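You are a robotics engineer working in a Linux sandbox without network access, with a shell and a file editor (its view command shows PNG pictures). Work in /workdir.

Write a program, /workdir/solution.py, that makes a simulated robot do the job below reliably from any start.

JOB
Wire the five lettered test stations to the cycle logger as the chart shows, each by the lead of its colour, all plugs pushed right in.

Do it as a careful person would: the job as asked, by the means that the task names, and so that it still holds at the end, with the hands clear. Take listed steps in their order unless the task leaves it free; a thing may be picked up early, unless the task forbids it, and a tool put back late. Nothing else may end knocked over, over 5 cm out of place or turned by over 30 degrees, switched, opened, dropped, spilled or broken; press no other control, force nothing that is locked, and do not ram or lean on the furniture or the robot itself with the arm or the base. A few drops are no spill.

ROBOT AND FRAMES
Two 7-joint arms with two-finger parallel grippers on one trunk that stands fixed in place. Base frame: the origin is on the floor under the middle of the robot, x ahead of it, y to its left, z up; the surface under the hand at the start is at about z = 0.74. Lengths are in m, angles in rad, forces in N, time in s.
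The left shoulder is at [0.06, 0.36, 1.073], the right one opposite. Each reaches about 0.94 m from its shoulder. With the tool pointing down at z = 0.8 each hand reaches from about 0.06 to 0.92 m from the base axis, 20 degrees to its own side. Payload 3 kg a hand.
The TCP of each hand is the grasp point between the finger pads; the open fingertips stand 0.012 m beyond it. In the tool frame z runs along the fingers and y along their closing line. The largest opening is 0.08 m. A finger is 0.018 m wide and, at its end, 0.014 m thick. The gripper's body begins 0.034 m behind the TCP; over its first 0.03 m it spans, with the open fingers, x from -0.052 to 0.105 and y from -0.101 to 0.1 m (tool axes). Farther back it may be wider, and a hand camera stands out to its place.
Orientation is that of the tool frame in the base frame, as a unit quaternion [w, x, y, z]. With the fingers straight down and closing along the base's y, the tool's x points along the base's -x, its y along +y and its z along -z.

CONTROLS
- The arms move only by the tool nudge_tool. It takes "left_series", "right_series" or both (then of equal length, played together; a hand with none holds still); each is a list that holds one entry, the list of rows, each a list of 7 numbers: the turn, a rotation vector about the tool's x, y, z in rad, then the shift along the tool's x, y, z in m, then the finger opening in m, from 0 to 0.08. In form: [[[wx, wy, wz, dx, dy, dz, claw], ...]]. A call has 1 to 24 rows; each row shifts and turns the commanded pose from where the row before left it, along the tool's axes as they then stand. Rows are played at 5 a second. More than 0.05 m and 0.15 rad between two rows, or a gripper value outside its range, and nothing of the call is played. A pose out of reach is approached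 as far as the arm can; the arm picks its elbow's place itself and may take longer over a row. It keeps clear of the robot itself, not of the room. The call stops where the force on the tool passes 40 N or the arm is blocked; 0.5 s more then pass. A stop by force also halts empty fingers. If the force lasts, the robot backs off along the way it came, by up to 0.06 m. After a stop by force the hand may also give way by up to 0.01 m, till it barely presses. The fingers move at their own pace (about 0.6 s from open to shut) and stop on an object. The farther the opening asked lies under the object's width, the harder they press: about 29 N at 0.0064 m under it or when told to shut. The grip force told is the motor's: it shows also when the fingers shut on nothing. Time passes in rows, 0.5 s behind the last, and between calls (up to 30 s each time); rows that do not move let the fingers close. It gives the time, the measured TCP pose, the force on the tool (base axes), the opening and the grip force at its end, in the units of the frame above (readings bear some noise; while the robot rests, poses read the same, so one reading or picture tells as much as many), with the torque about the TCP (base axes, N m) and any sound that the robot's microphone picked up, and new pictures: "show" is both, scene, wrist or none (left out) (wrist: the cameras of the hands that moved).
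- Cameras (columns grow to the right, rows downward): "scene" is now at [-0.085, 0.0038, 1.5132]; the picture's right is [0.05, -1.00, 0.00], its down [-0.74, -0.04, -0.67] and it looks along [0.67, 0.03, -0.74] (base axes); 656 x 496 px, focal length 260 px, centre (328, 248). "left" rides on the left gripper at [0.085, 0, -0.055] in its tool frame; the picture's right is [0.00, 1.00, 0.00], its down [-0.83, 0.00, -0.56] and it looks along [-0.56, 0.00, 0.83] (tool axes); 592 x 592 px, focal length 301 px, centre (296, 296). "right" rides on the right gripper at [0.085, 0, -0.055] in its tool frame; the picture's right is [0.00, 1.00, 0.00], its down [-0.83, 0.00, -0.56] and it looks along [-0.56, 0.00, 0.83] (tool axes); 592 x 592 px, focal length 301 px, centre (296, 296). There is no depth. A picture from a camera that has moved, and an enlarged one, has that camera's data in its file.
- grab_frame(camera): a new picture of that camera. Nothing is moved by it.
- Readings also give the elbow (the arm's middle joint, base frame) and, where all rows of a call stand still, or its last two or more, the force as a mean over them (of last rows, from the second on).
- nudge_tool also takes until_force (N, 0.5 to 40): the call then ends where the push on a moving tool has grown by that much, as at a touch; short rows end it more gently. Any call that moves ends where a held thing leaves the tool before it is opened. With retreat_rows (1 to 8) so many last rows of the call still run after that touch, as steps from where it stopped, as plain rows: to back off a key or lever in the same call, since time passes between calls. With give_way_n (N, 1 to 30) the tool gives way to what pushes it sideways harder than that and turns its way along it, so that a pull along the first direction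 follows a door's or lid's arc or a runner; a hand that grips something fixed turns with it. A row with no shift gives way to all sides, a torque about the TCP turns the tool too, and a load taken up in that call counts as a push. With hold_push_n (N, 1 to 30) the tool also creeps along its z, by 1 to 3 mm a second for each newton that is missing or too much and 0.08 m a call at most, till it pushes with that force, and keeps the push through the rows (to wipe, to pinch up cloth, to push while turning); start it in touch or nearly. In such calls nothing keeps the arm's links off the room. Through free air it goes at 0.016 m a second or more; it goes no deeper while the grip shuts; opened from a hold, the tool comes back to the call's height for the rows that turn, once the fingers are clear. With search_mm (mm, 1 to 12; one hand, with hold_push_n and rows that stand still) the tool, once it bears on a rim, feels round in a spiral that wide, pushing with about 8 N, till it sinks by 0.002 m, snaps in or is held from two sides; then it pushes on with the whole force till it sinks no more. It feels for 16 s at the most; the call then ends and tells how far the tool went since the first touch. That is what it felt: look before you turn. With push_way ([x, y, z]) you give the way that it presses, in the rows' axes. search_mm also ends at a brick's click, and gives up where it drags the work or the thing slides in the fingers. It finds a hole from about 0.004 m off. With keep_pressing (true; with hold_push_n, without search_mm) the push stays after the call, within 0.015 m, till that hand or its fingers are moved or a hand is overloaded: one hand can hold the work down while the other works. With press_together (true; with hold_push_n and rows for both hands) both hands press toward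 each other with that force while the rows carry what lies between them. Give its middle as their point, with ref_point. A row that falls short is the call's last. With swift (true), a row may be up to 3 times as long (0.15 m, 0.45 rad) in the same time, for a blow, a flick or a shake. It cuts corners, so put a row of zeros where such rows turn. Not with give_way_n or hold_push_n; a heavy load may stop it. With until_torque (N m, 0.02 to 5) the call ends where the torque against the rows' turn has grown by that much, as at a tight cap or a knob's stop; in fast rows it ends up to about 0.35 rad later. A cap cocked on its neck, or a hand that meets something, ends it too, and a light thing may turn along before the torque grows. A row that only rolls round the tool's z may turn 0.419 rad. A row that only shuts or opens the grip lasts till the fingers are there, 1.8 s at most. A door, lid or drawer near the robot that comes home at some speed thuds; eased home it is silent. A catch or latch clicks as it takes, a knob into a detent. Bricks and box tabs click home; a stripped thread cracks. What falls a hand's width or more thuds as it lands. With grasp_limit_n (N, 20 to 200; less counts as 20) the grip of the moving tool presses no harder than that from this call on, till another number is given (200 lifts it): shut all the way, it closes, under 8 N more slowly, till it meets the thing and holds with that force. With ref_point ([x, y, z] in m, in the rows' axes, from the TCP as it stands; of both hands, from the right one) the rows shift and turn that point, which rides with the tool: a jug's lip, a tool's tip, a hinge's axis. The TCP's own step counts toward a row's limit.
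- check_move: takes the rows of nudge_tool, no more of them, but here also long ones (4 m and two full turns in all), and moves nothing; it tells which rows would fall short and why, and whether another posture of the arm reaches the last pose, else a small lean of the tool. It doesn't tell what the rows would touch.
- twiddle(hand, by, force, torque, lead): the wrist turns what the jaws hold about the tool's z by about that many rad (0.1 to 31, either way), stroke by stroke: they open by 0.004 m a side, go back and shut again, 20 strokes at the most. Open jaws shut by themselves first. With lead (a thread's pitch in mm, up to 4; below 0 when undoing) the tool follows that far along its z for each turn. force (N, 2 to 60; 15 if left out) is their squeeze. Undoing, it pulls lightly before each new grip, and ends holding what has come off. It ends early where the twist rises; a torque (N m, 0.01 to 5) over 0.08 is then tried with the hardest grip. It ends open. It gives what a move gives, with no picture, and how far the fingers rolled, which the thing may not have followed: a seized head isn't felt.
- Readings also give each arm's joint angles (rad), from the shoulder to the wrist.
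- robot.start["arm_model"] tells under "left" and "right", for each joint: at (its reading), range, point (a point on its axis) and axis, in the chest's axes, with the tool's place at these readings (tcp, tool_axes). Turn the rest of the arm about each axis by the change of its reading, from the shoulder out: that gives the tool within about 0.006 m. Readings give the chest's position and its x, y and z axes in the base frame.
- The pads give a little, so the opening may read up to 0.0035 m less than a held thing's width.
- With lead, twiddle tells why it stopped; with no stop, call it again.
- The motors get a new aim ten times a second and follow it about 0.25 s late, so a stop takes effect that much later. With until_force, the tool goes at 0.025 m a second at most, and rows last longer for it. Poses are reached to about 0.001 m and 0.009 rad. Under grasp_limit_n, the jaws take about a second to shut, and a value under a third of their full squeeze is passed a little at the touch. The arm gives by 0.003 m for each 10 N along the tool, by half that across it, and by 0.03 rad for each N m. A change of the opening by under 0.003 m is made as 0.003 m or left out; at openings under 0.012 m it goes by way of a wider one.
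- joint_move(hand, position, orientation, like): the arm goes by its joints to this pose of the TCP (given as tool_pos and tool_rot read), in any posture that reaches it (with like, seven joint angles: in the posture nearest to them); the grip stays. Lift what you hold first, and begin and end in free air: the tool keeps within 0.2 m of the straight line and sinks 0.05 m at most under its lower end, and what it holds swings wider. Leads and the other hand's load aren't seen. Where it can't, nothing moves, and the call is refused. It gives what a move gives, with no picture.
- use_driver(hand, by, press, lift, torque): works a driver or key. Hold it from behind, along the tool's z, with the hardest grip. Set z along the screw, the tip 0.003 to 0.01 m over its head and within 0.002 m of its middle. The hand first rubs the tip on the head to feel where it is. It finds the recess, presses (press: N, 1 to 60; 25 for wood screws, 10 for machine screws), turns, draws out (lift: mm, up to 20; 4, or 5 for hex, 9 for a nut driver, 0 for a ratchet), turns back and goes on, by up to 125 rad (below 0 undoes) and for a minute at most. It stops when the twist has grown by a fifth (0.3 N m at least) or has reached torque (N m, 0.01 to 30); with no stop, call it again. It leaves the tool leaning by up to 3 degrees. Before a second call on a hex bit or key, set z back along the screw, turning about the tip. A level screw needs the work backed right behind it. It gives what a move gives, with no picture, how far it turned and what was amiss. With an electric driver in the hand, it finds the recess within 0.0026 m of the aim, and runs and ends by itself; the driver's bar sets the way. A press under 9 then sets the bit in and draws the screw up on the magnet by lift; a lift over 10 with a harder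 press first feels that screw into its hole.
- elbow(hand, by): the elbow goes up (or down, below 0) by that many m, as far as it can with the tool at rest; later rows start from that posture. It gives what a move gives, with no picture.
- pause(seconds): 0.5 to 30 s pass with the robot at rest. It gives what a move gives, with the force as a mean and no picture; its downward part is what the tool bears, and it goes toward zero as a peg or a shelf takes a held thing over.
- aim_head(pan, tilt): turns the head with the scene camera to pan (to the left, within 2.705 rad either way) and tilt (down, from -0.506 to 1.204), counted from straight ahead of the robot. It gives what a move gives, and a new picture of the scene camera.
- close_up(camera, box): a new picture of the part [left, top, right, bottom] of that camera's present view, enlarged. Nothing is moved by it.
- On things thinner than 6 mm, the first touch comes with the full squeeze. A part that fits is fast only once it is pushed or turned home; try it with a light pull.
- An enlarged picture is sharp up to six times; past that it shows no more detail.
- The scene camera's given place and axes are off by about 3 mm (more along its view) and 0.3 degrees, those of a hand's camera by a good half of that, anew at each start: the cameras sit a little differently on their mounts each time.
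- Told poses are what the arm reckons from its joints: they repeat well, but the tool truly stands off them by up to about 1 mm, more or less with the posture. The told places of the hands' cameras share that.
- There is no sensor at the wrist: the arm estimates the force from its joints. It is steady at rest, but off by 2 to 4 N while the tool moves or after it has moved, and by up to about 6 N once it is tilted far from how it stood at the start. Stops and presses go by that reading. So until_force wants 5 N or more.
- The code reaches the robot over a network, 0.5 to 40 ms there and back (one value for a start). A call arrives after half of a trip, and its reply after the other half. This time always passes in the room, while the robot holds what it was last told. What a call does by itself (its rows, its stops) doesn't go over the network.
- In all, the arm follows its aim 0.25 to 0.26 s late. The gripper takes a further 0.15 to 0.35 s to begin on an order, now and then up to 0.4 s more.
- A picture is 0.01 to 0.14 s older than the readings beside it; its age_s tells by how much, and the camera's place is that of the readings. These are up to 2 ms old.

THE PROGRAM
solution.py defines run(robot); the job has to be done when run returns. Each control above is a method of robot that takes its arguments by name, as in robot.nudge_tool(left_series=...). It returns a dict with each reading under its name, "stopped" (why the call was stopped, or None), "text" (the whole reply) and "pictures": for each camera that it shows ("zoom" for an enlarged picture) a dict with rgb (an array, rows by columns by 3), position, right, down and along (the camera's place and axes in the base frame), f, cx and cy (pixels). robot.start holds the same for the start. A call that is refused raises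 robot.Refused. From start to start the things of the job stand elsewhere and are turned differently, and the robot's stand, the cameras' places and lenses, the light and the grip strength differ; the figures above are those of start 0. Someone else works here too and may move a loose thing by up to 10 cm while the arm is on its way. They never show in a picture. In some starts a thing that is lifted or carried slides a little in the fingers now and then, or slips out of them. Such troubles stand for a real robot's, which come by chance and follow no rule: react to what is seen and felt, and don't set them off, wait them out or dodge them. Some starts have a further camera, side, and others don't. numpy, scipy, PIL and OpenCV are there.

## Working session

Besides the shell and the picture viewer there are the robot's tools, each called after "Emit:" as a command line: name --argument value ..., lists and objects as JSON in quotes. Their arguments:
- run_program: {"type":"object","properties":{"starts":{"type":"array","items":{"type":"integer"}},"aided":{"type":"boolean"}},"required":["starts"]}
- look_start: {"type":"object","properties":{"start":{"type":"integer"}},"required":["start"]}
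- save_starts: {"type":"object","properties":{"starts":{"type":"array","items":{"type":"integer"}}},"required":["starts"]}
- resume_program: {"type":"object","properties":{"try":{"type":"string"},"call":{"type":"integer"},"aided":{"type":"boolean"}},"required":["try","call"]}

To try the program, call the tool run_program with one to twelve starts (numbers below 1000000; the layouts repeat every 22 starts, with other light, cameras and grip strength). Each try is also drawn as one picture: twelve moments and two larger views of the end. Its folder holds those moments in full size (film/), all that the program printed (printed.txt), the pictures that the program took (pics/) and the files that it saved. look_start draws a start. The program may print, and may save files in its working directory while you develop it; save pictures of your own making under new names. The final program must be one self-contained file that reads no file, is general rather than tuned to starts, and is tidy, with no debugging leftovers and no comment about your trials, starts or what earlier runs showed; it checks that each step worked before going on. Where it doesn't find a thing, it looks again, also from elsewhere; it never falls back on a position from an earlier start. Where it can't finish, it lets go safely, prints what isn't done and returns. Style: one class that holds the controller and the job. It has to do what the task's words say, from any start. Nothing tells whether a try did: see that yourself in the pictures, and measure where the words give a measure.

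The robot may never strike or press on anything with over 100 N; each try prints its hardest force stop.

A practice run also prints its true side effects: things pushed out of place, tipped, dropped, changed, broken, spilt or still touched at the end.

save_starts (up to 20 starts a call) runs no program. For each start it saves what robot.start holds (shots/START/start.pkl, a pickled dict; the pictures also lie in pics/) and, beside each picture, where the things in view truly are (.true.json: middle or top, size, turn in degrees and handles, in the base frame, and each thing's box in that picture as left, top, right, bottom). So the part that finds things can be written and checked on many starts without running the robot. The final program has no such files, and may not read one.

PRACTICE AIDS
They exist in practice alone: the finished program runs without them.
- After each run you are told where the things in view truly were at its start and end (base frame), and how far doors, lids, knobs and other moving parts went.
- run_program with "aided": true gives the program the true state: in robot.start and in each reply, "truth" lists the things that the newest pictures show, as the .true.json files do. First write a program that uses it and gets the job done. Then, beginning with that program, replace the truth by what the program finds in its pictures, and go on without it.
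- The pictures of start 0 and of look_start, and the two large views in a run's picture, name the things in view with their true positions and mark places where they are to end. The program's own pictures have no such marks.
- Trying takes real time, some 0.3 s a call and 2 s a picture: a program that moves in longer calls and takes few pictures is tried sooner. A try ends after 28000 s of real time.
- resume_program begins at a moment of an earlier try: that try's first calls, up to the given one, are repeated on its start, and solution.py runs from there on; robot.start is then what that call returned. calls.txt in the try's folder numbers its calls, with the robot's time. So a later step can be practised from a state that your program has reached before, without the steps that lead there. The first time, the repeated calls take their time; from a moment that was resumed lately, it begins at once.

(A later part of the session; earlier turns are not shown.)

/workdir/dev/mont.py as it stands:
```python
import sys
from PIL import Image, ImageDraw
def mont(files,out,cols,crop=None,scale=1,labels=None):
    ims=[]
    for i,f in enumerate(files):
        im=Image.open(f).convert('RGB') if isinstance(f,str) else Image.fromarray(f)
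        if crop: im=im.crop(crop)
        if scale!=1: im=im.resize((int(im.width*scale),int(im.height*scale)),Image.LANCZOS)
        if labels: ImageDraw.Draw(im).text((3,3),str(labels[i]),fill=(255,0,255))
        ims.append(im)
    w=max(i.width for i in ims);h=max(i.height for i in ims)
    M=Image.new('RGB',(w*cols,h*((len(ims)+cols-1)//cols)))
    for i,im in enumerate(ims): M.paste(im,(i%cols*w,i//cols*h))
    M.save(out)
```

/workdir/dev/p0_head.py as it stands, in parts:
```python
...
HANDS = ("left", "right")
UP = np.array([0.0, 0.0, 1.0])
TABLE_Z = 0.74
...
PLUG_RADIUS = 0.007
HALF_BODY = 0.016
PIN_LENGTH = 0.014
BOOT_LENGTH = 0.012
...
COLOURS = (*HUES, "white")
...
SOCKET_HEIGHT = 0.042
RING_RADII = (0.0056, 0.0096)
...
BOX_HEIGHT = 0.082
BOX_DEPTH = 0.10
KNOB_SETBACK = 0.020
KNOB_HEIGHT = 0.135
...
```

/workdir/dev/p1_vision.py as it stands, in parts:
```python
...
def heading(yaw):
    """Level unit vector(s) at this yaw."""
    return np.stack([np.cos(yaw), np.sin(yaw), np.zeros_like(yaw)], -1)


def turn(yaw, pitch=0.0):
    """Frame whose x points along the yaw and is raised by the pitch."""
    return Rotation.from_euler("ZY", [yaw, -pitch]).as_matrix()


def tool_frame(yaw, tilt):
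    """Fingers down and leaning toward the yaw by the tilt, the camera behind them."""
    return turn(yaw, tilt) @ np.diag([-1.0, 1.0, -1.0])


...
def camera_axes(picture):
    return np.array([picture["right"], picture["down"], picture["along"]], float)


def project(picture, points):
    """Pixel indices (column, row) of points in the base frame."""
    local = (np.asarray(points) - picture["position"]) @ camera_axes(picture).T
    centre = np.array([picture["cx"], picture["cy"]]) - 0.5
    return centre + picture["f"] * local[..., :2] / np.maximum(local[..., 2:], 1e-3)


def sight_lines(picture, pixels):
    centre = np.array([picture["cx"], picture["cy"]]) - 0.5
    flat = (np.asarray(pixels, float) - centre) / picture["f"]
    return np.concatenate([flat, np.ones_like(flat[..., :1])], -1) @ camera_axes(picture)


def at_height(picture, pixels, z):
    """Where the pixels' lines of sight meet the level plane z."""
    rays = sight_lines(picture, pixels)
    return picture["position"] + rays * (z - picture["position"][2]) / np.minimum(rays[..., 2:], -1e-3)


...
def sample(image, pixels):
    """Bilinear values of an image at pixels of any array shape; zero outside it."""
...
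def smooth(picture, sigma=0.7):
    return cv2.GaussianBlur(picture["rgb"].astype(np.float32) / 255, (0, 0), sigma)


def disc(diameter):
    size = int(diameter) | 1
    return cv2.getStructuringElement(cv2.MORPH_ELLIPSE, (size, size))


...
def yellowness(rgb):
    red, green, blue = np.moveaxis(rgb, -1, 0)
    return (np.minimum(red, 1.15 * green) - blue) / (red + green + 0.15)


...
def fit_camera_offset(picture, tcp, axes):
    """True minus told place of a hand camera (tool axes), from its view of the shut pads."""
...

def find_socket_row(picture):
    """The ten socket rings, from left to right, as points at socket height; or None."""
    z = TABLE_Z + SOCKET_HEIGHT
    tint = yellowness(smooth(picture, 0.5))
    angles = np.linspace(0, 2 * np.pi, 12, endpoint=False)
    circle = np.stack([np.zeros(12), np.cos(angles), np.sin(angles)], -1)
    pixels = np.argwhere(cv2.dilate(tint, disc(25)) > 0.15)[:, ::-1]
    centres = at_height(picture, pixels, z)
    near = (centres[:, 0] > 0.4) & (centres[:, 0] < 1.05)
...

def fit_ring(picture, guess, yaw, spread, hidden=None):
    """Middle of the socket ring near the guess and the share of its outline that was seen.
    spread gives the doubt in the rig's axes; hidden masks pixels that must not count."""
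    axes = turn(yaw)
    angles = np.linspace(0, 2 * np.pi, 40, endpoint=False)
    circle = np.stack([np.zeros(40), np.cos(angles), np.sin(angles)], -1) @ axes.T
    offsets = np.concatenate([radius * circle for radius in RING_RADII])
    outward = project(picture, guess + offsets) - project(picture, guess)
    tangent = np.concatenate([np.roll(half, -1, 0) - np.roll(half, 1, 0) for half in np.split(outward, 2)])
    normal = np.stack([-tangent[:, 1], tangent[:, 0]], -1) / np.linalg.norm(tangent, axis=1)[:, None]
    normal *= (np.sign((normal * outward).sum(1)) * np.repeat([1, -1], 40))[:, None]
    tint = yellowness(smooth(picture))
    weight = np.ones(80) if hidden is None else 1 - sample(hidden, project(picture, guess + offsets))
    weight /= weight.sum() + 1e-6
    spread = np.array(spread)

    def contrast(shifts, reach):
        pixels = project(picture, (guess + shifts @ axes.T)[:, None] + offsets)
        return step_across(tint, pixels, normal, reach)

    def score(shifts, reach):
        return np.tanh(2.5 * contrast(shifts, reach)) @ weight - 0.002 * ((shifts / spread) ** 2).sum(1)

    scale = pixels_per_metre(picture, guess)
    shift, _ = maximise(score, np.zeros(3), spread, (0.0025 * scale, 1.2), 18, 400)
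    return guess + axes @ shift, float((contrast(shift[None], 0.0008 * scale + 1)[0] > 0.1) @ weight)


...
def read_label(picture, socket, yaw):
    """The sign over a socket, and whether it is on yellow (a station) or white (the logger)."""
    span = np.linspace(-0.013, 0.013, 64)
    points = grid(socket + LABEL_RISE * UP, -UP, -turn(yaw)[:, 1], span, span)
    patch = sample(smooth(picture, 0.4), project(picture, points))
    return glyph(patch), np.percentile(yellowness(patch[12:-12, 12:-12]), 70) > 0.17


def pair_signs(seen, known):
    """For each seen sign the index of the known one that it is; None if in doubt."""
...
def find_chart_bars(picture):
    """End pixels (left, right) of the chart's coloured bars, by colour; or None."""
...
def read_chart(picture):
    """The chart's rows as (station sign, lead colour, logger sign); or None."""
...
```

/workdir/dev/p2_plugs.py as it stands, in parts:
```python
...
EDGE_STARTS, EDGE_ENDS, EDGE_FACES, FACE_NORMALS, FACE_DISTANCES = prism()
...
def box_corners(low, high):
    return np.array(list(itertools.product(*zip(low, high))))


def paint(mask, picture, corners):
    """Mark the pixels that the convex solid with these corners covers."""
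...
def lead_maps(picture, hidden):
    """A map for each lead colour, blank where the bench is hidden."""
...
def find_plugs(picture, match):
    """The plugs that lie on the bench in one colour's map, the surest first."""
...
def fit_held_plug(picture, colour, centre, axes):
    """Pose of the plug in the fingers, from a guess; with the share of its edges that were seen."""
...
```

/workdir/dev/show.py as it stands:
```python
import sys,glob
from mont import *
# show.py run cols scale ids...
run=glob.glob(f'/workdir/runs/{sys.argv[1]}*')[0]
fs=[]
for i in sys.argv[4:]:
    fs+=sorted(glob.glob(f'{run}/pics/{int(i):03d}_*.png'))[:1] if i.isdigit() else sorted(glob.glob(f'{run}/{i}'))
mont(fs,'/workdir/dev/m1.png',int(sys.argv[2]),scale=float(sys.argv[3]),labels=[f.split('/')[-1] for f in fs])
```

View /workdir/dev/m1.png

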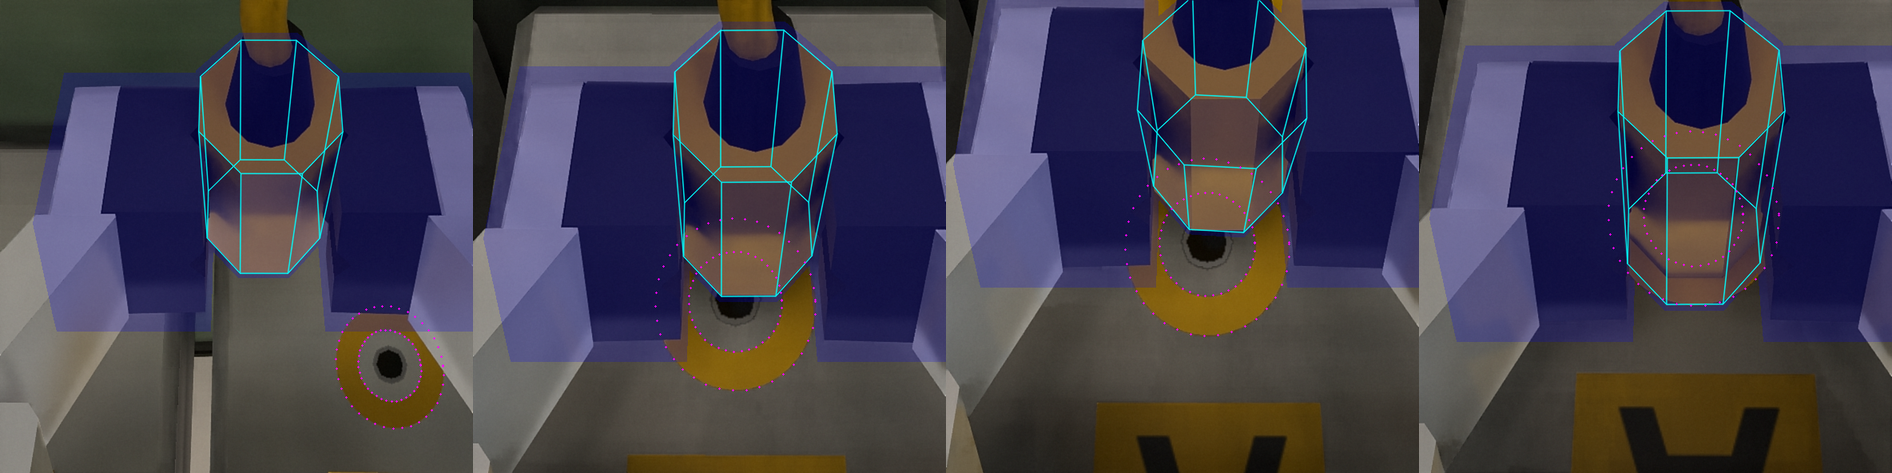

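```bash
cd /workdir/dev; cat >> p0_head.py <<'E'
TILT = np.radians(18)
JAW_OPEN = 0.024
GRASP_Z = TABLE_Z + 0.0145
CARRY_Z = TABLE_Z + 0.125
HOME = {"left": np.array([0.50, 0.46, 1.05]), "right": np.array([0.50, -0.46, 1.05])}
SHOULDER = {"left": np.array([0.06, 0.36, 1.07]), "right": np.array([0.06, -0.36, 1.07])}

E
cat > p3_job.py <<'E'


# ---------------------------------------------------------------- hand shape

def finger_boxes(gap):
    """Boxes (low, high) round the fingers, in the tool frame."""
    half = gap / 2
    one = [((-0.0095, half, -0.007), (0.0095, half + 0.015, 0.012)),
           ((-0.012, half + 0.006, -0.036), (0.012, half + 0.028, -0.007))]
    return one + [((a[0], -b[1], a[2]), (b[0], -a[1], b[2])) for a, b in one]


BODY_BOXES = [((-0.018, -0.101, -0.06), (0.018, 0.101, -0.036)),
              ((-0.03, -0.101, -0.125), (0.03, 0.101, -0.06)),
              ((-0.051, -0.021, -0.09), (-0.029, 0.021, -0.043)),
              ((0.074, -0.016, -0.087), (0.109, 0.016, -0.046)),
              ((-0.044, -0.044, -0.22), (0.044, 0.044, -0.10))]


def box_points(boxes):
    """Points that fill the boxes about a centimetre apart."""
    return np.concatenate([np.stack(np.meshgrid(*(np.linspace(a, b, 2 + int((b - a) / 0.012))
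                                                  for a, b in zip(low, high))), -1).reshape(-1, 3)
                           for low, high in boxes])


BODY_POINTS = box_points(BODY_BOXES)


# ---------------------------------------------------------------- the robot and its job

class Wiring:
    """Drives the two arms and does the wiring job."""

    def __init__(self, robot):
        self.robot = robot
        self.state = robot.start
        self.aim = {hand: self.pose(hand) for hand in HANDS}
        self.opening = dict.fromkeys(HANDS, 0.0)
        self.views = dict(robot.start["pictures"])
        self.mount = {}
        for hand in HANDS:
            tcp, axes = self.pose(hand)
            self.mount[hand] = ((self.views[hand]["position"] - tcp) @ axes, camera_axes(self.views[hand]) @ axes)
        self.lens_offset = {hand: np.zeros(3) for hand in HANDS}
        self.sockets = None     # the ten sockets from left to right
        self.yaw = 0.0          # the way in which plugs go in
        self.wanted = {}        # socket number -> lead colour
        self.plugged = set()    # numbers of the sockets that have their plug

    # ------------------------------------------------------------ motion

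    def pose(self, hand):
        w, x, y, z = self.state[f"{hand}_tool_rot"]
        return np.array(self.state[f"{hand}_tool_pos"]), Rotation.from_quat([x, y, z, w]).as_matrix()

    def force(self, hand):
        return np.array(self.state[f"{hand}_wrist_force"])

    def gap(self, hand):
        return self.state[f"{hand}_finger_gap"]

    def play(self, hand, rows, **options):
        """Play rows of (turn, shift) with the present opening; True if nothing stopped them."""
        rows = [[*map(float, row), self.opening[hand]] for row in rows]
        self.state = self.robot.nudge_tool(**{f"{hand}_series": [rows]}, **options)
        if self.state["stopped"]:
            self.aim[hand] = self.pose(hand)
        return not self.state["stopped"]

    def move(self, hand, position, axes=None, step=0.035, settle=0, **options):
        """Go straight to a pose; True if nothing stopped the hand."""
        start, start_axes = self.aim[hand]
        axes = start_axes if axes is None else axes
        shift, spin = position - start, Rotation.from_matrix(start_axes.T @ axes).as_rotvec()
        count = int(max(np.linalg.norm(shift) / step, np.linalg.norm(spin) / 0.13)) + 1
        frames = start_axes @ Rotation.from_rotvec(np.outer(np.arange(count) / count, spin)).as_matrix()
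        rows = [[*spin / count, *shift @ frame / count] for frame in frames] + [np.zeros(6)] * settle
        self.aim[hand] = (np.array(position), axes)
        return all(self.play(hand, rows[k:k + 24], **options) for k in range(0, len(rows), 24))

    def shift(self, hand, by, **options):
        return self.move(hand, self.aim[hand][0] + by, **options)

    def grip(self, hand, opening):
        self.opening[hand] = opening
        self.play(hand, [np.zeros(6)])

    def rise(self, hand, z, **options):
        height = self.aim[hand][0][2]
        return height > z - 0.002 or self.shift(hand, (z - height) * UP, **options)

    def go_home(self, hand):
        """Take an empty hand up and aside, out of the head camera's view of the bench."""
        for _ in range(3):
            if np.linalg.norm(self.pose(hand)[0] - HOME[hand]) < 0.003:
                break
            self.rise(hand, TABLE_Z + 0.19)
            self.move(hand, HOME[hand], tool_frame(0, 0), step=0.045)
            self.aim[hand] = self.pose(hand)

    # ------------------------------------------------------------ cameras

    def view(self, camera):
        """Where a camera stands now and what lens it has, without a new picture."""
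        if camera == "scene":
            return self.views[camera]
        (tcp, axes), (place, turned) = self.pose(camera), self.mount[camera]
        right, down, along = turned @ axes.T
        return {**self.views[camera], "position": tcp + axes @ place, "right": right, "down": down, "along": along}

    def look(self, camera, points=None):
        """A new picture, enlarged round the points if there are any. That of a hand
        camera has its true place and also gives the tool's pose."""
        if points is None:
            picture = dict(self.robot.grab_frame(camera=camera)["pictures"][camera])
        else:
            view = self.view(camera)
            size = np.array(view["rgb"].shape[1::-1])
            pixels = np.clip(project(view, points), 0, size)
            half = size / 2 * np.clip((np.ptp(pixels, axis=0) / size).max(), 1 / 6, 1)
            middle = np.clip((pixels.min(0) + pixels.max(0)) / 2, half, size - half)
            box = [int(v) for v in (*middle - half, *middle + half)]
            picture = dict(self.robot.close_up(camera=camera, box=box)["pictures"]["zoom"])
        for key in ("position", "right", "down", "along"):
            picture[key] = np.array(picture[key], float)
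        if camera != "scene":
            place, turned = self.mount[camera]
            axes = Rotation.from_matrix(camera_axes(picture).T @ turned).as_matrix()
            picture["tool"] = (picture["position"] - axes @ place, axes)
            picture["position"] += axes @ self.lens_offset[camera]
        return picture

    def aim_head(self, pan, tilt):
        self.state = self.robot.aim_head(pan=pan, tilt=tilt)
        self.views["scene"] = self.state["pictures"]["scene"]

    def calibrate(self, hand):
        """Find where the hand's camera truly sits, by the shut pads."""
        self.grip(hand, 0.0)
        for attempt in range(3):
            self.move(hand, HOME[hand], tool_frame(0.4 * attempt, 0), settle=2)
            tcp, axes = self.pose(hand)
            picture = self.look(hand, tcp + box_corners((0.009, -0.019, -0.012), (0.009, 0.019, 0.016)) @ axes.T)
            offset, quality = fit_camera_offset(picture, *picture["tool"])
            if quality > 0.3:
                self.lens_offset[hand] = offset
                break
        self.move(hand, HOME[hand], tool_frame(0, 0))

    # ------------------------------------------------------------ the rig and the chart

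    def rig_point(self, socket, ahead=0.0, left=0.0, up=0.0):
        return self.sockets[socket] + turn(self.yaw) @ [ahead, left, up]

    def rig_boxes(self):
        """Boxes (low, high) round the rig and its plugs, in the rig's axes."""
        row = self.sockets @ turn(self.yaw)
        face, left, right = row[:, 0].mean(), row[0, 1] + 0.034, row[-1, 1] - 0.034
        boxes = [((face, right, 0), (face + BOX_DEPTH, left, TABLE_Z + BOX_HEIGHT)),
                 ((face + KNOB_SETBACK, right, 0), (face + BOX_DEPTH, left, TABLE_Z + KNOB_HEIGHT))]
        reach = np.array([2 * HALF_BODY + BOOT_LENGTH, PLUG_RADIUS, PLUG_RADIUS])
        return np.array(boxes + [(row[k] - reach, row[k] + reach * [0, 1, 1]) for k in self.plugged])

    def clearance(self, tcp, axes, gap):
        """How far the hand in this pose stays from the rig and its plugs."""
        points = (tcp + np.concatenate([BODY_POINTS, box_points(finger_boxes(gap))]) @ axes.T) @ turn(self.yaw)
        low, high = self.rig_boxes().transpose(1, 0, 2)[:, :, None]
        return np.maximum(low - points, points - high).max(-1).min()

    def read_job(self):
        """Find the sockets and read from the chart and the labels which lead each one takes."""
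        for pan, tilt in ((0, 0.72), (0.2, 0.6), (-0.2, 0.8), (0, 0.5)):
            self.aim_head(pan, tilt)
            wide = self.look("scene", box_corners((0.62, -0.42, TABLE_Z), (1.0, 0.55, TABLE_Z + 0.2)))
            self.sockets = find_socket_row(wide)
            if self.sockets is None:
                continue
            across = self.sockets[0] - self.sockets[-1]
            self.yaw = np.arctan2(-across[0], across[1])
            labels = []
            for half in np.split(self.sockets, 2):
                picture = self.look("scene", np.concatenate([half + [0, 0.03, 0.05], half - [0, 0.03, 0.02]]))
                labels += [read_label(picture, socket, self.yaw) for socket in half]
            bars = find_chart_bars(wide) or find_chart_bars(self.look("scene"))
            rows = bars and read_chart(self.look("scene", self.chart_points(wide, bars)))
            if not rows:
                continue
            wanted = {}
            for on_station, column in ((True, 0), (False, 2)):
                numbers = [k for k, (_, is_station) in enumerate(labels) if is_station == on_station]
                pairs = pair_signs([labels[k][0] for k in numbers], [row[column] for row in rows])
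                if pairs is not None:
                    wanted.update({k: rows[row][1] for k, row in zip(numbers, pairs)})
            if len(wanted) == 10:
                self.wanted = wanted
                return True
        return False

    @staticmethod
    def chart_points(picture, bars):
        """Points on the lines of sight round the whole chart, given its bars."""
        ends = np.concatenate(list(bars.values()))
        margin = np.ptp(ends[:, 0]) * np.array([0.35, 0.4])
        return picture["position"] + sight_lines(picture, [ends.min(0) - margin, ends.max(0) + margin])

    # ------------------------------------------------------------ finding plugs

    def hidden(self, picture):
        """The pixels in which the rig or a hand stands before the bench."""
        mask = np.zeros(picture["rgb"].shape[:2], np.float32)
        for low, high in self.rig_boxes():
            paint(mask, picture, box_corners(np.maximum(low - 0.003, [-9, -9, TABLE_Z]), high) @ turn(self.yaw).T)
        for hand in HANDS:
            tcp, axes = self.pose(hand)
            own = np.linalg.norm(picture["position"] - tcp) < 0.15
            for box in finger_boxes(self.gap(hand)) + BODY_BOXES[:1 if own else None]:
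                paint(mask, picture, tcp + box_corners(*box) @ axes.T)
        return mask

    def open_sockets(self, colour):
        return [k for k in sorted(self.wanted) if self.wanted[k] == colour and k not in self.plugged]

    def spot_plugs(self, picture, colours):
        maps = lead_maps(picture, self.hidden(picture))
        return [{**plug, "colour": colour} for colour in colours for plug in find_plugs(picture, maps[colour])]

    def survey(self):
        """The loose plugs that the head camera sees on the bench."""
        colours = [colour for colour in COLOURS if self.open_sockets(colour)]
        middle, plugs = self.sockets.mean(0), []
        for side in (1, -1):
            corners = box_corners((0.47, middle[1] - 0.04 * side, TABLE_Z), (middle[0] + 0.08, 0.62 * side, TABLE_Z))
            plugs += self.spot_plugs(self.look("scene", corners), colours)
        kept = []
        for plug in sorted(plugs, key=lambda p: -p["quality"] - 0.3 * (p["boot"] + p["cord"])):
            same = [other for other in kept if other["colour"] == plug["colour"]]
            new = all(np.linalg.norm(plug["centre"] - other["centre"]) > 0.012 for other in same)
            if new and len(same) < len(self.open_sockets(plug["colour"])):
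                kept.append(plug)
        return kept

    # ------------------------------------------------------------ taking a plug

    def choose_grasp(self, plug):
        """Tool pose and opening with which to take a plug, or None if the rig is in the way."""
        best = None
        for slant, back, tilt in itertools.product(np.radians([0, 10, -10, 20, -20, 30, -30]), (0.005, 0.008),
                                                   (TILT, TILT + 0.1)):
            tcp = np.array([*(plug["centre"] - back * heading(plug["yaw"]))[:2], GRASP_Z])
            axes = tool_frame(plug["yaw"] + slant, tilt)
            opening = JAW_OPEN + 0.022 * abs(np.tan(slant))
            room = self.clearance(tcp, axes, opening)
            cost = abs(slant) + 40 * (back - 0.005) + 2 * (tilt - TILT) + 60 * max(0.012 - room, 0)
            if room > 0.002 and (best is None or cost < best[0]):
                best = (cost, tcp, axes, opening)
        return best and best[1:]

    def pick(self, hand, plug):
        """Take a plug from the bench. Gives its pose in the tool frame, or None."""
        grasp = self.choose_grasp(plug)
        if grasp is None:
            return None
        self.opening[hand] = grasp[2]
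        for _ in range(4):
            tcp, axes, _ = grasp
            self.move(hand, np.array([*tcp[:2], CARRY_Z]), axes, step=0.045, settle=1)
            picture = self.look(hand, plug["centre"] + box_corners((-0.07, -0.07, 0), (0.06, 0.07, 0)))
            seen = self.spot_plugs(picture, [plug["colour"]])
            if not seen:
                return None
            found = min(seen, key=lambda p: np.linalg.norm(p["centre"] - plug["centre"]))
            moved, plug = np.linalg.norm(found["centre"] - plug["centre"]), found
            grasp = self.choose_grasp(plug)
            if grasp is None:
                return None
            if moved < 0.02:
                break
        tcp, axes, self.opening[hand] = grasp
        self.move(hand, np.array([*tcp[:2], CARRY_Z]), axes)
        self.move(hand, tcp + 0.05 * UP, step=0.02)
        self.move(hand, tcp, step=0.005, until_force=8)
        if self.pose(hand)[0][2] > GRASP_Z + 0.003:
            return None
        self.grip(hand, 0.0)
        if not self.holds_plug(hand):
            return None
        tcp, axes = self.pose(hand)
        lying = turn(np.arctan2(-axes[1, 0], -axes[0, 0]))
        return (plug["centre"] - tcp) @ axes * [1, 0, 1], axes.T @ lying

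    def holds_plug(self, hand):
        return 0.0115 < self.gap(hand) < 0.0145

    # ------------------------------------------------------------ plugging in

    def tool_for(self, held, tip):
        """Tool pose that puts the held plug's tip at this point, in line with the sockets."""
        centre, frame = held
        pitch = np.arctan2(frame[2, 0], -frame[0, 0])
        axes = tool_frame(self.yaw, np.clip(pitch, TILT - 0.04, TILT + 0.2))
        return tip - axes @ (centre + frame[:, 0] * (HALF_BODY + PIN_LENGTH)), axes

    def tip(self, hand, held):
        (tcp, axes), (centre, frame) = self.pose(hand), held
        return tcp + axes @ (centre + frame[:, 0] * (HALF_BODY + PIN_LENGTH))

    def line_up(self, hand, held, socket):
        """Before the socket, measure the held plug and the ring. Gives both, or None."""
        ring = self.sockets[socket]
        for _ in range(4):
            self.move(hand, *self.tool_for(held, ring - 0.024 * heading(self.yaw) - 0.003 * UP), step=0.01, settle=2)
            tcp, axes = self.pose(hand)
            corners = box_corners((-0.028, -0.014, -0.012), (0.016, 0.014, 0.014))
            picture = self.look(hand, [*tcp + (held[0] + corners @ held[1].T) @ axes.T, ring + 0.018 * UP])
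            tcp, axes = picture["tool"]
            centre, frame, plug_seen = fit_held_plug(picture, self.wanted[socket], tcp + axes @ held[0], axes @ held[1])
            mask = np.zeros(picture["rgb"].shape[:2], np.float32)
            paint(mask, picture, centre + 1.05 * np.concatenate([EDGE_STARTS, EDGE_ENDS]) @ frame.T)
            for box in finger_boxes(self.gap(hand)):
                paint(mask, picture, tcp + box_corners(*box) @ axes.T)
            found, ring_seen = fit_ring(picture, ring, self.yaw, (0.004, 0.004, 0.003), mask)
            self.note("line", picture, mask, centre, frame, plug_seen, found, ring_seen)
            if plug_seen > 0.7:
                held = ((centre - tcp) @ axes, axes.T @ frame)
            if ring_seen > 0.6:
                ring = found
            target = self.tool_for(held, ring - 0.024 * heading(self.yaw) - 0.003 * UP)[0]
            if plug_seen > 0.7 and ring_seen > 0.6 and np.linalg.norm(target - tcp) < 0.004:
                self.sockets += 0.6 * (ring - self.sockets[socket])
                return held, ring
        return None

    def insert(self, hand, held, ring):
        """Find the hole and push the plug home. True if it snapped in and went all the way."""
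        ahead = heading(self.yaw)
        self.aim[hand] = self.pose(hand)
        self.move(hand, *self.tool_for(held, ring - 0.004 * ahead), step=0.005, settle=2)
        rest = self.force(hand)
        self.note("before", (self.tip(hand, held) - ring) * 1000)
        self.shift(hand, 0.011 * ahead, step=0.001, settle=1, until_force=9)
        self.note("touch", (self.tip(hand, held) - ring) * 1000, self.force(hand) - rest)
        snapped = "snap" in self.state["text"]
        if (self.tip(hand, held) - ring) @ ahead < 0.003:
            self.play(hand, [np.zeros(6)] * 4, hold_push_n=8, search_mm=4,
                      push_way=list(map(float, ahead @ self.pose(hand)[1])))
            self.aim[hand] = self.pose(hand)
            self.note("search", (self.tip(hand, held) - ring) * 1000, self.force(hand) - rest)
            snapped |= "snap" in self.state["text"]
            if (self.tip(hand, held) - ring) @ ahead < 0.003:
                return False
        for _ in range(14):
            before = self.pose(hand)[0]
            self.shift(hand, 0.002 * ahead, settle=2)
            snapped |= "snap" in self.state["text"]
            push, advance = (rest - self.force(hand)) @ ahead, (self.pose(hand)[0] - before) @ ahead
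            depth = (self.tip(hand, held) - ring) @ ahead
            self.note("push", round(depth * 1000, 1), round(push, 1), snapped)
            if push > 31 or depth > PIN_LENGTH + 0.005 or (snapped and push > 15 and advance < 0.0006):
                break
        self.move(hand, self.pose(hand)[0])
        return snapped

    def plug_in(self, hand, plug, socket):
        """Bring one plug from the bench into its socket."""
        held = self.pick(hand, plug)
        self.note("held", held)
        if held is None:
            self.grip(hand, JAW_OPEN)
            return False
        front, axes = self.tool_for(held, self.rig_point(socket, -0.03))
        carried = (self.rise(hand, CARRY_Z, step=0.015)
                   and self.move(hand, np.array([*front[:2], CARRY_Z]), axes, step=0.015)
                   and self.move(hand, front, step=0.01))
        lined = carried and self.holds_plug(hand) and self.line_up(hand, held, socket)
        done = bool(lined) and self.insert(hand, *lined)
        if done:
            self.plugged.add(socket)
        elif self.holds_plug(hand):
            self.shift(hand, -0.06 * heading(self.yaw), step=0.01)
            self.move(hand, np.array([*self.aim[hand][0][:2], GRASP_Z]), until_force=8)
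        self.grip(hand, JAW_OPEN)
        self.rise(hand, CARRY_Z, step=0.015)
        return done

    # ------------------------------------------------------------ the job

    def next_move(self, plugs):
        """The plug to take next and the socket for it."""
        options = [(np.linalg.norm(plug["centre"] - self.rig_point(socket, -0.1)), k, socket)
                   for k, plug in enumerate(plugs) for socket in self.open_sockets(plug["colour"])
                   if self.choose_grasp(plug)]
        good = []
        for cost, k, socket in options:
            mates = [p for p in plugs if p["colour"] == plugs[k]["colour"] and p is not plugs[k]]
            if mates:
                is_left = plugs[k]["centre"][1] > mates[0]["centre"][1]
                cost += 0.08 * (is_left != (socket == self.open_sockets(plugs[k]["colour"])[0]))
                cost += 1.0 * (np.sign(self.sockets[socket][1] - mates[0]["centre"][1]) != (1 if is_left else -1))
            good.append((cost, k, socket))
        if not good:
            return None
        _, k, socket = min(good)
        return plugs[k], socket

    def do_job(self):
        for hand in HANDS:
            self.go_home(hand)
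            self.calibrate(hand)
        if not self.read_job():
            print("Not done: the sockets and the chart could not be read.")
            return
        self.note("job", self.wanted, self.sockets[4], self.yaw, self.lens_offset)
        for _ in range(14):
            if len(self.plugged) == 10:
                break
            plugs = self.survey()
            choice = self.next_move(plugs)
            self.note("survey", plugs, choice)
            if choice is None:
                break
            plug, socket = choice
            hand = min(HANDS, key=lambda h: max(np.linalg.norm(point - SHOULDER[h])
                                                for point in (plug["centre"], self.sockets[socket])))
            done = self.plug_in(hand, plug, socket)
            self.note("result", hand, plug["colour"], socket, done)
            self.go_home(hand)


def run(robot):
    Wiring(robot).do_job()
E
cat > p9_dev.py <<'E'


# ---- development only
import time as _time
np.set_printoptions(precision=4, suppress=True, linewidth=220)
_log = open("log.txt", "w")
_calls = [0]
_truth = []


def _w(*a):
    print(f"[{_calls[0]}]", *a, file=_log, flush=True)


class _Spy:
    def __init__(self, robot):
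        self._r = robot
        self.start = robot.start
        self.Refused = robot.Refused

    def __getattr__(self, name):
        f = getattr(self._r, name)

        def g(**kw):
            _calls[0] += 1
            r = f(**kw)
            if r.get("truth"):
                _truth[:] = r["truth"]
            if name not in ("close_up", "grab_frame"):
                extra = [l for l in r["text"].split("\n") if l and not l.startswith(("left", "right", "chest", "head", "clock", "truth", "picture"))]
                if r.get("stopped") or extra:
                    _w("  ..", name, r.get("stopped"), str(extra)[:260])
            return r
        return g


def _p(p):
    return f"{p['colour']}({p['centre'][0]:.3f},{p['centre'][1]:.3f},{np.degrees(p['yaw']):.0f}|{p['quality']:.2f},{p['boot']:.1f},{p['cord']:.1f})"


def _note(self, tag, *a):
    if tag == "line":
        c, mask, ce, ax, ps, r, rs = a
        tcp, R = c["tool"]
        _w(tag, "rel", np.round((ce - tcp) * 1000, 1), "rot", np.round(np.degrees(Rotation.from_matrix(ax).as_rotvec()), 1), round(ps, 2), "ring", r, round(rs, 2))
        im = c["rgb"].copy()
        for s, e in zip(EDGE_STARTS, EDGE_ENDS):
            p = project(c, ce + np.array([s, e]) @ ax.T)
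            cv2.line(im, tuple((p[0] * 16).astype(int)), tuple((p[1] * 16).astype(int)), (0, 255, 255), 1, cv2.LINE_AA, 4)
        an = np.linspace(0, 6.3, 40)
        for rad in RING_RADII:
            for p in project(c, r + rad * np.stack([0 * an, np.cos(an), np.sin(an)], -1)):
                cv2.circle(im, tuple(np.round(p).astype(int)), 1, (255, 0, 255), -1)
        cv2.imwrite(f"line_{_calls[0]:03d}.jpg", im[..., ::-1])
    elif tag == "survey":
        _w(tag, " ".join(_p(p) for p in a[0]), "=>", a[1] and (_p(a[1][0]), a[1][1]))
    elif tag == "held":
        _w(tag, a[0] and np.round(a[0][0] * 1000, 1), [(h, self.gap(h), self.state[h + "_finger_force"], self.pose(h)[0]) for h in HANDS if self.pose(h)[0][2] < 1])
    else:
        _w(tag, *a)
    if tag == "result":
        print(*a, self.state["clock"], end=" | ")


Wiring.note = _note
_run = run


def run(robot):
    t0 = _time.time()
    _run(_Spy(robot))
    print("real", round(_time.time() - t0), "cpu", round(_time.process_time()))
E
cat > build.sh <<'E'
cd /workdir/dev; cat p0_head.py p1_vision.py p2_plugs.py p3_job.py p9_dev.py > ../solution.py; python -m py_compile ../solution.py && rm -rf ../__pycache__
E
sh build.sh
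```

```text
(no output)
```

Emit:
run_program --starts '[0]'

```text
start 0: the program ran to its end; ended at 15 s after 18 calls; force stops 0; side effects: none; picture: runs/010_start0/film.png
truly, at the start (base frame, m): yellow test lead middle [0.536, 0.291, 0.743]; yellow plug middle [0.642, 0.316, 0.747], turned -89.0 degrees; yellow plug middle [0.637, 0.261, 0.747], turned -92.0 degrees; red test lead middle [0.474, 0.408, 0.742]; red plug middle [0.571, 0.454, 0.747], turned -78.0 degrees; red plug middle [0.582, 0.4, 0.747], turned -82.0 degrees; white test lead middle [0.532, -0.027, 0.743]; white plug middle [0.631, 0.014, 0.747], turned -83.0 degrees; white plug middle [0.638, -0.042, 0.747], turned -83.0 degrees; blue test lead middle [0.563, 0.142, 0.743]; blue plug middle [0.671, 0.137, 0.747], turned -108.0 degrees; blue plug middle [0.654, 0.084, 0.747], turned -108.0 degrees; orange test lead middle [0.435, -0.248, 0.735]; orange plug middle [0.527, -0.194, 0.747], turned -75.0 degrees; orange plug middle [0.541, -0.248, 0.747], turned -75.0 degrees
truly, at the end (base frame, m): yellow test lead middle [0.536, 0.291, 0.743]; yellow plug middle [0.642, 0.316, 0.747], turned -89.0 degrees; yellow plug middle [0.637, 0.261, 0.747], turned -92.0 degrees; red test lead middle [0.474, 0.408, 0.742]; red plug middle [0.571, 0.454, 0.747], turned -78.0 degrees; red plug middle [0.582, 0.4, 0.747], turned -82.0 degrees; white test lead middle [0.532, -0.027, 0.743]; white plug middle [0.631, 0.014, 0.747], turned -83.0 degrees; white plug middle [0.638, -0.042, 0.747], turned -83.0 degrees; blue test lead middle [0.563, 0.142, 0.743]; blue plug middle [0.671, 0.137, 0.747], turned -108.0 degrees; blue plug middle [0.654, 0.084, 0.747],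 turned -108.0 degrees; orange test lead middle [0.435, -0.248, 0.735]; orange plug middle [0.527, -0.194, 0.747], turned -75.0 degrees; orange plug middle [0.541, -0.248, 0.747], turned -75.0 degrees
Not done: the sockets and the chart could not be read.
real 14 cpu 1
```

```bash
cd /workdir/dev; cat ../runs/010_start0/calls.txt; ls ../runs/010_start0/pics; cat ../runs/010_start0/log.txt; python show.py 010_start0 4 0.7 'pics/*zoom.png'
```

```text
1 1.1 s nudge_tool
2 1.9 s nudge_tool
3 3.0 s nudge_tool
4 3.1 s close_up
5 3.9 s nudge_tool
6 6.6 s nudge_tool
7 8.1 s nudge_tool
8 9.2 s nudge_tool
9 9.2 s close_up
10 10.0 s nudge_tool
11 11.1 s aim_head
12 11.2 s close_up
13 12.5 s aim_head
14 12.5 s close_up
15 13.9 s aim_head
16 14.0 s close_up
17 15.3 s aim_head
18 15.4 s close_up
000_left.json
000_left.png
000_right.json
000_right.png
000_scene.json
000_scene.png
004_zoom.json
004_zoom.png
010_zoom.json
010_zoom.png
012_scene.json
012_scene.png
013_zoom.json
013_zoom.png
014_scene.json
014_scene.png
015_zoom.json
015_zoom.png
016_scene.json
016_scene.png
017_zoom.json
017_zoom.png
018_scene.json
018_scene.png
019_zoom.json
019_zoom.png
```

View /workdir/dev/m1.png

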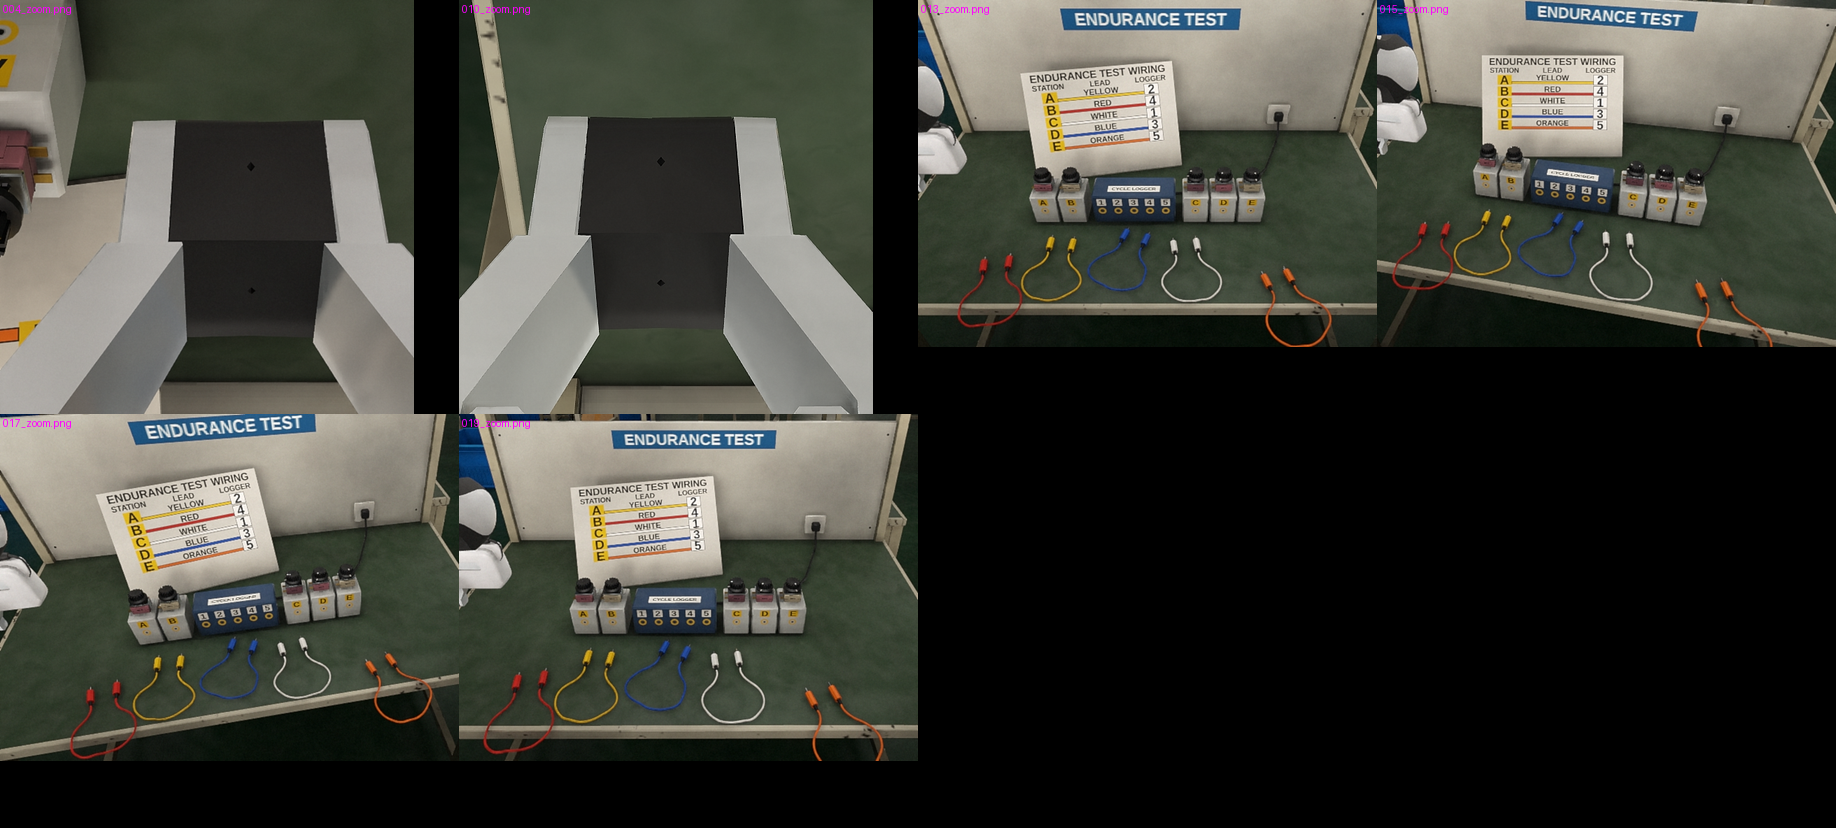

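```bash
cd /workdir/dev; python - <<'E'
s=open('p1_vision.py').read()
a=s.index('def find_socket_row');b=s.index('def fit_ring')
s=s[:a]+'''def find_rings(picture):
    """Places at socket height that look like a socket's ring, as (strength, point)."""
    z = TABLE_Z + SOCKET_HEIGHT
    tint = yellowness(smooth(picture, 0.5))
    angles = np.linspace(0, 2 * np.pi, 12, endpoint=False)
    circle = np.stack([np.zeros(12), np.cos(angles), np.sin(angles)], -1)
    pixels = np.argwhere(cv2.dilate(tint, disc(25)) > 0.15)[:, ::-1]
    centres = at_height(picture, pixels, z)
    near = (centres[:, 0] > 0.4) & (centres[:, 0] < 1.05)
    pixels, centres = pixels[near], centres[near]
    if len(pixels) == 0:
        return []
    hole, ring, around = (sample(tint, project(picture, centres[:, None] + radius * circle))
                          for radius in (0.003, np.mean(RING_RADII), 0.013))
    response = np.zeros(tint.shape, np.float32)
    response[pixels[:, 1], pixels[:, 0]] = np.quantile(ring - np.maximum(hole, around), 0.3, axis=1)
    peaks = np.argwhere((response >= cv2.dilate(response, disc(11))) & (response > 0.03))
    return list(zip(response[tuple(peaks.T)], at_height(picture, peaks[:, ::-1], z)))


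def find_socket_row(pictures):
    """The ten socket rings, from left to right, as points at socket height; or None."""
    points, strength = [], []
    for value, point in sorted((ring for p in pictures for ring in find_rings(p)), key=lambda r: -r[0]):
        if len(points) < 30 and all(np.linalg.norm(point - other) > 0.02 for other in points):
            points.append(point)
            strength.append(value)
    points, strength = np.array(points), np.array(strength)
    best, best_sum = None, 0.0
    for first, second in itertools.combinations(points, 2):
        span = np.linalg.norm(second - first)
        members = np.flatnonzero(np.abs(np.cross(second - first, points - first)[:, 2]) < 0.004 * span)[:10]
        if len(members) == 10 and strength[members].sum() > best_sum:
            best, best_sum = points[members], strength[members].sum()
    if best is None:
        return None
    best = best[np.argsort(-best[:, 1])]
    gaps = np.linalg.norm(np.diff(best, axis=0), axis=1)
    return best if gaps.min() > 0.03 and gaps.max() < 0.12 else None


'''+s[b:]
open('p1_vision.py','w').write(s)
s=open('p3_job.py').read()
a=s.index('    def read_job');b=s.index('    # ------------------------------------------------------------ finding plugs')
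s=s[:a]+'''    def find_rig(self):
        """Find the sockets. Gives the sign over each and whether it is a station's, or None."""
        halves = [self.look("scene", box_corners((0.65, 0.05 - 0.05 * side, TABLE_Z), (0.9, 0.05 + 0.52 * side, TABLE_Z)))
                  for side in (1, -1)]
        self.sockets = find_socket_row(halves)
        if self.sockets is None:
            return None
        across = self.sockets[0] - self.sockets[-1]
        self.yaw = np.arctan2(-across[0], across[1])
        labels = []
        for half in np.split(self.sockets, 2):
            picture = self.look("scene", np.concatenate([half + [0, 0.03, 0.05], half - [0, 0.03, 0.02]]))
            labels += [read_label(picture, socket, self.yaw) for socket in half]
        return labels

    def find_chart(self):
        """The chart's rows, or None."""
        for reach in (0.4, 0.8):
            wide = self.look("scene", box_corners((1.0, -reach, TABLE_Z), (1.0, reach, TABLE_Z + 0.3))
                             + [0, self.sockets[:, 1].mean(), 0])
            bars = find_chart_bars(wide)
            if bars:
                ends = np.concatenate(list(bars.values()))
                margin = np.ptp(ends[:, 0]) * np.array([0.35, 0.4])
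                rays = sight_lines(wide, [ends.min(0) - margin, ends.max(0) + margin])
                return read_chart(self.look("scene", wide["position"] + rays))
        return None

    def read_job(self):
        """Read from the chart and the labels which lead each socket takes."""
        for pan, tilt in HEAD_POSES:
            self.aim_head(pan, tilt)
            labels = self.find_rig()
            rows = labels and self.find_chart()
            if not rows:
                continue
            wanted = {}
            for on_station, column in ((True, 0), (False, 2)):
                numbers = [k for k, (_, is_station) in enumerate(labels) if is_station == on_station]
                pairs = pair_signs([labels[k][0] for k in numbers], [row[column] for row in rows])
                if pairs is not None:
                    wanted.update({k: rows[row][1] for k, row in zip(numbers, pairs)})
            if len(wanted) == 10:
                self.wanted = wanted
                return True
        return False

'''+s[b:]
open('p3_job.py','w').write(s)
s=open('p0_head.py').read()
s=s.replace('SHOULDER =','HEAD_POSES = ((0.0, 0.72), (0.15, 0.6), (-0.15, 0.8), (0.0, 0.5))\nSHOULDER =')
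open('p0_head.py','w').write(s)
E
sh build.sh
```

```text
(no output)
```

Emit:
run_program --starts '[0]'

```text
start 0: the program ran to its end; ended at 403 s after 293 calls; force stops 0; side effects: none; picture: runs/011_start0/film.png
truly, at the start (base frame, m): yellow test lead middle [0.536, 0.291, 0.743]; yellow plug middle [0.642, 0.316, 0.747], turned -89.0 degrees; yellow plug middle [0.637, 0.261, 0.747], turned -92.0 degrees; red test lead middle [0.474, 0.408, 0.742]; red plug middle [0.571, 0.454, 0.747], turned -78.0 degrees; red plug middle [0.582, 0.4, 0.747], turned -82.0 degrees; white test lead middle [0.532, -0.027, 0.743]; white plug middle [0.631, 0.014, 0.747], turned -83.0 degrees; white plug middle [0.638, -0.042, 0.747], turned -83.0 degrees; blue test lead middle [0.563, 0.142, 0.743]; blue plug middle [0.671, 0.137, 0.747], turned -108.0 degrees; blue plug middle [0.654, 0.084, 0.747], turned -108.0 degrees; orange test lead middle [0.435, -0.248, 0.735]; orange plug middle [0.527, -0.194, 0.747], turned -75.0 degrees; orange plug middle [0.541, -0.248, 0.747], turned -75.0 degrees
truly, at the end (base frame, m): yellow test lead middle [0.609, 0.248, 0.756]; yellow plug middle [0.707, 0.34, 0.782], turned -90.0 degrees; yellow plug middle [0.707, 0.155, 0.782], turned -90.0 degrees; red test lead middle [0.622, 0.164, 0.778]; red plug middle [0.707, 0.075, 0.782], turned -90.0 degrees; red plug middle [0.707, 0.27, 0.782], turned -90.0 degrees; white test lead middle [0.615, 0.077, 0.757]; white plug middle [0.707, 0.195, 0.782], turned -90.0 degrees; white plug middle [0.707, -0.04, 0.782], turned -90.0 degrees; blue test lead middle [0.613, 0.004, 0.756]; blue plug middle [0.707, 0.115, 0.782], turned -90.0 degrees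; blue plug middle [0.707, -0.11, 0.782], turned -90.0 degrees; orange test lead middle [0.622, -0.065, 0.775]; orange plug middle [0.707, -0.18, 0.782], turned -90.0 degrees; orange plug middle [0.707, 0.035, 0.782], turned -90.0 degrees
right white 7 True 47.1 | left yellow 0 True 84.9 | left blue 4 True 122.4 | left yellow 3 True 160.3 | right orange 9 True 198.6 | left white 2 True 237.9 | right blue 8 True 278.4 | left red 1 True 315.6 | right orange 6 True 355.9 | left red 5 True 398.1 | real 482 cpu 20
```

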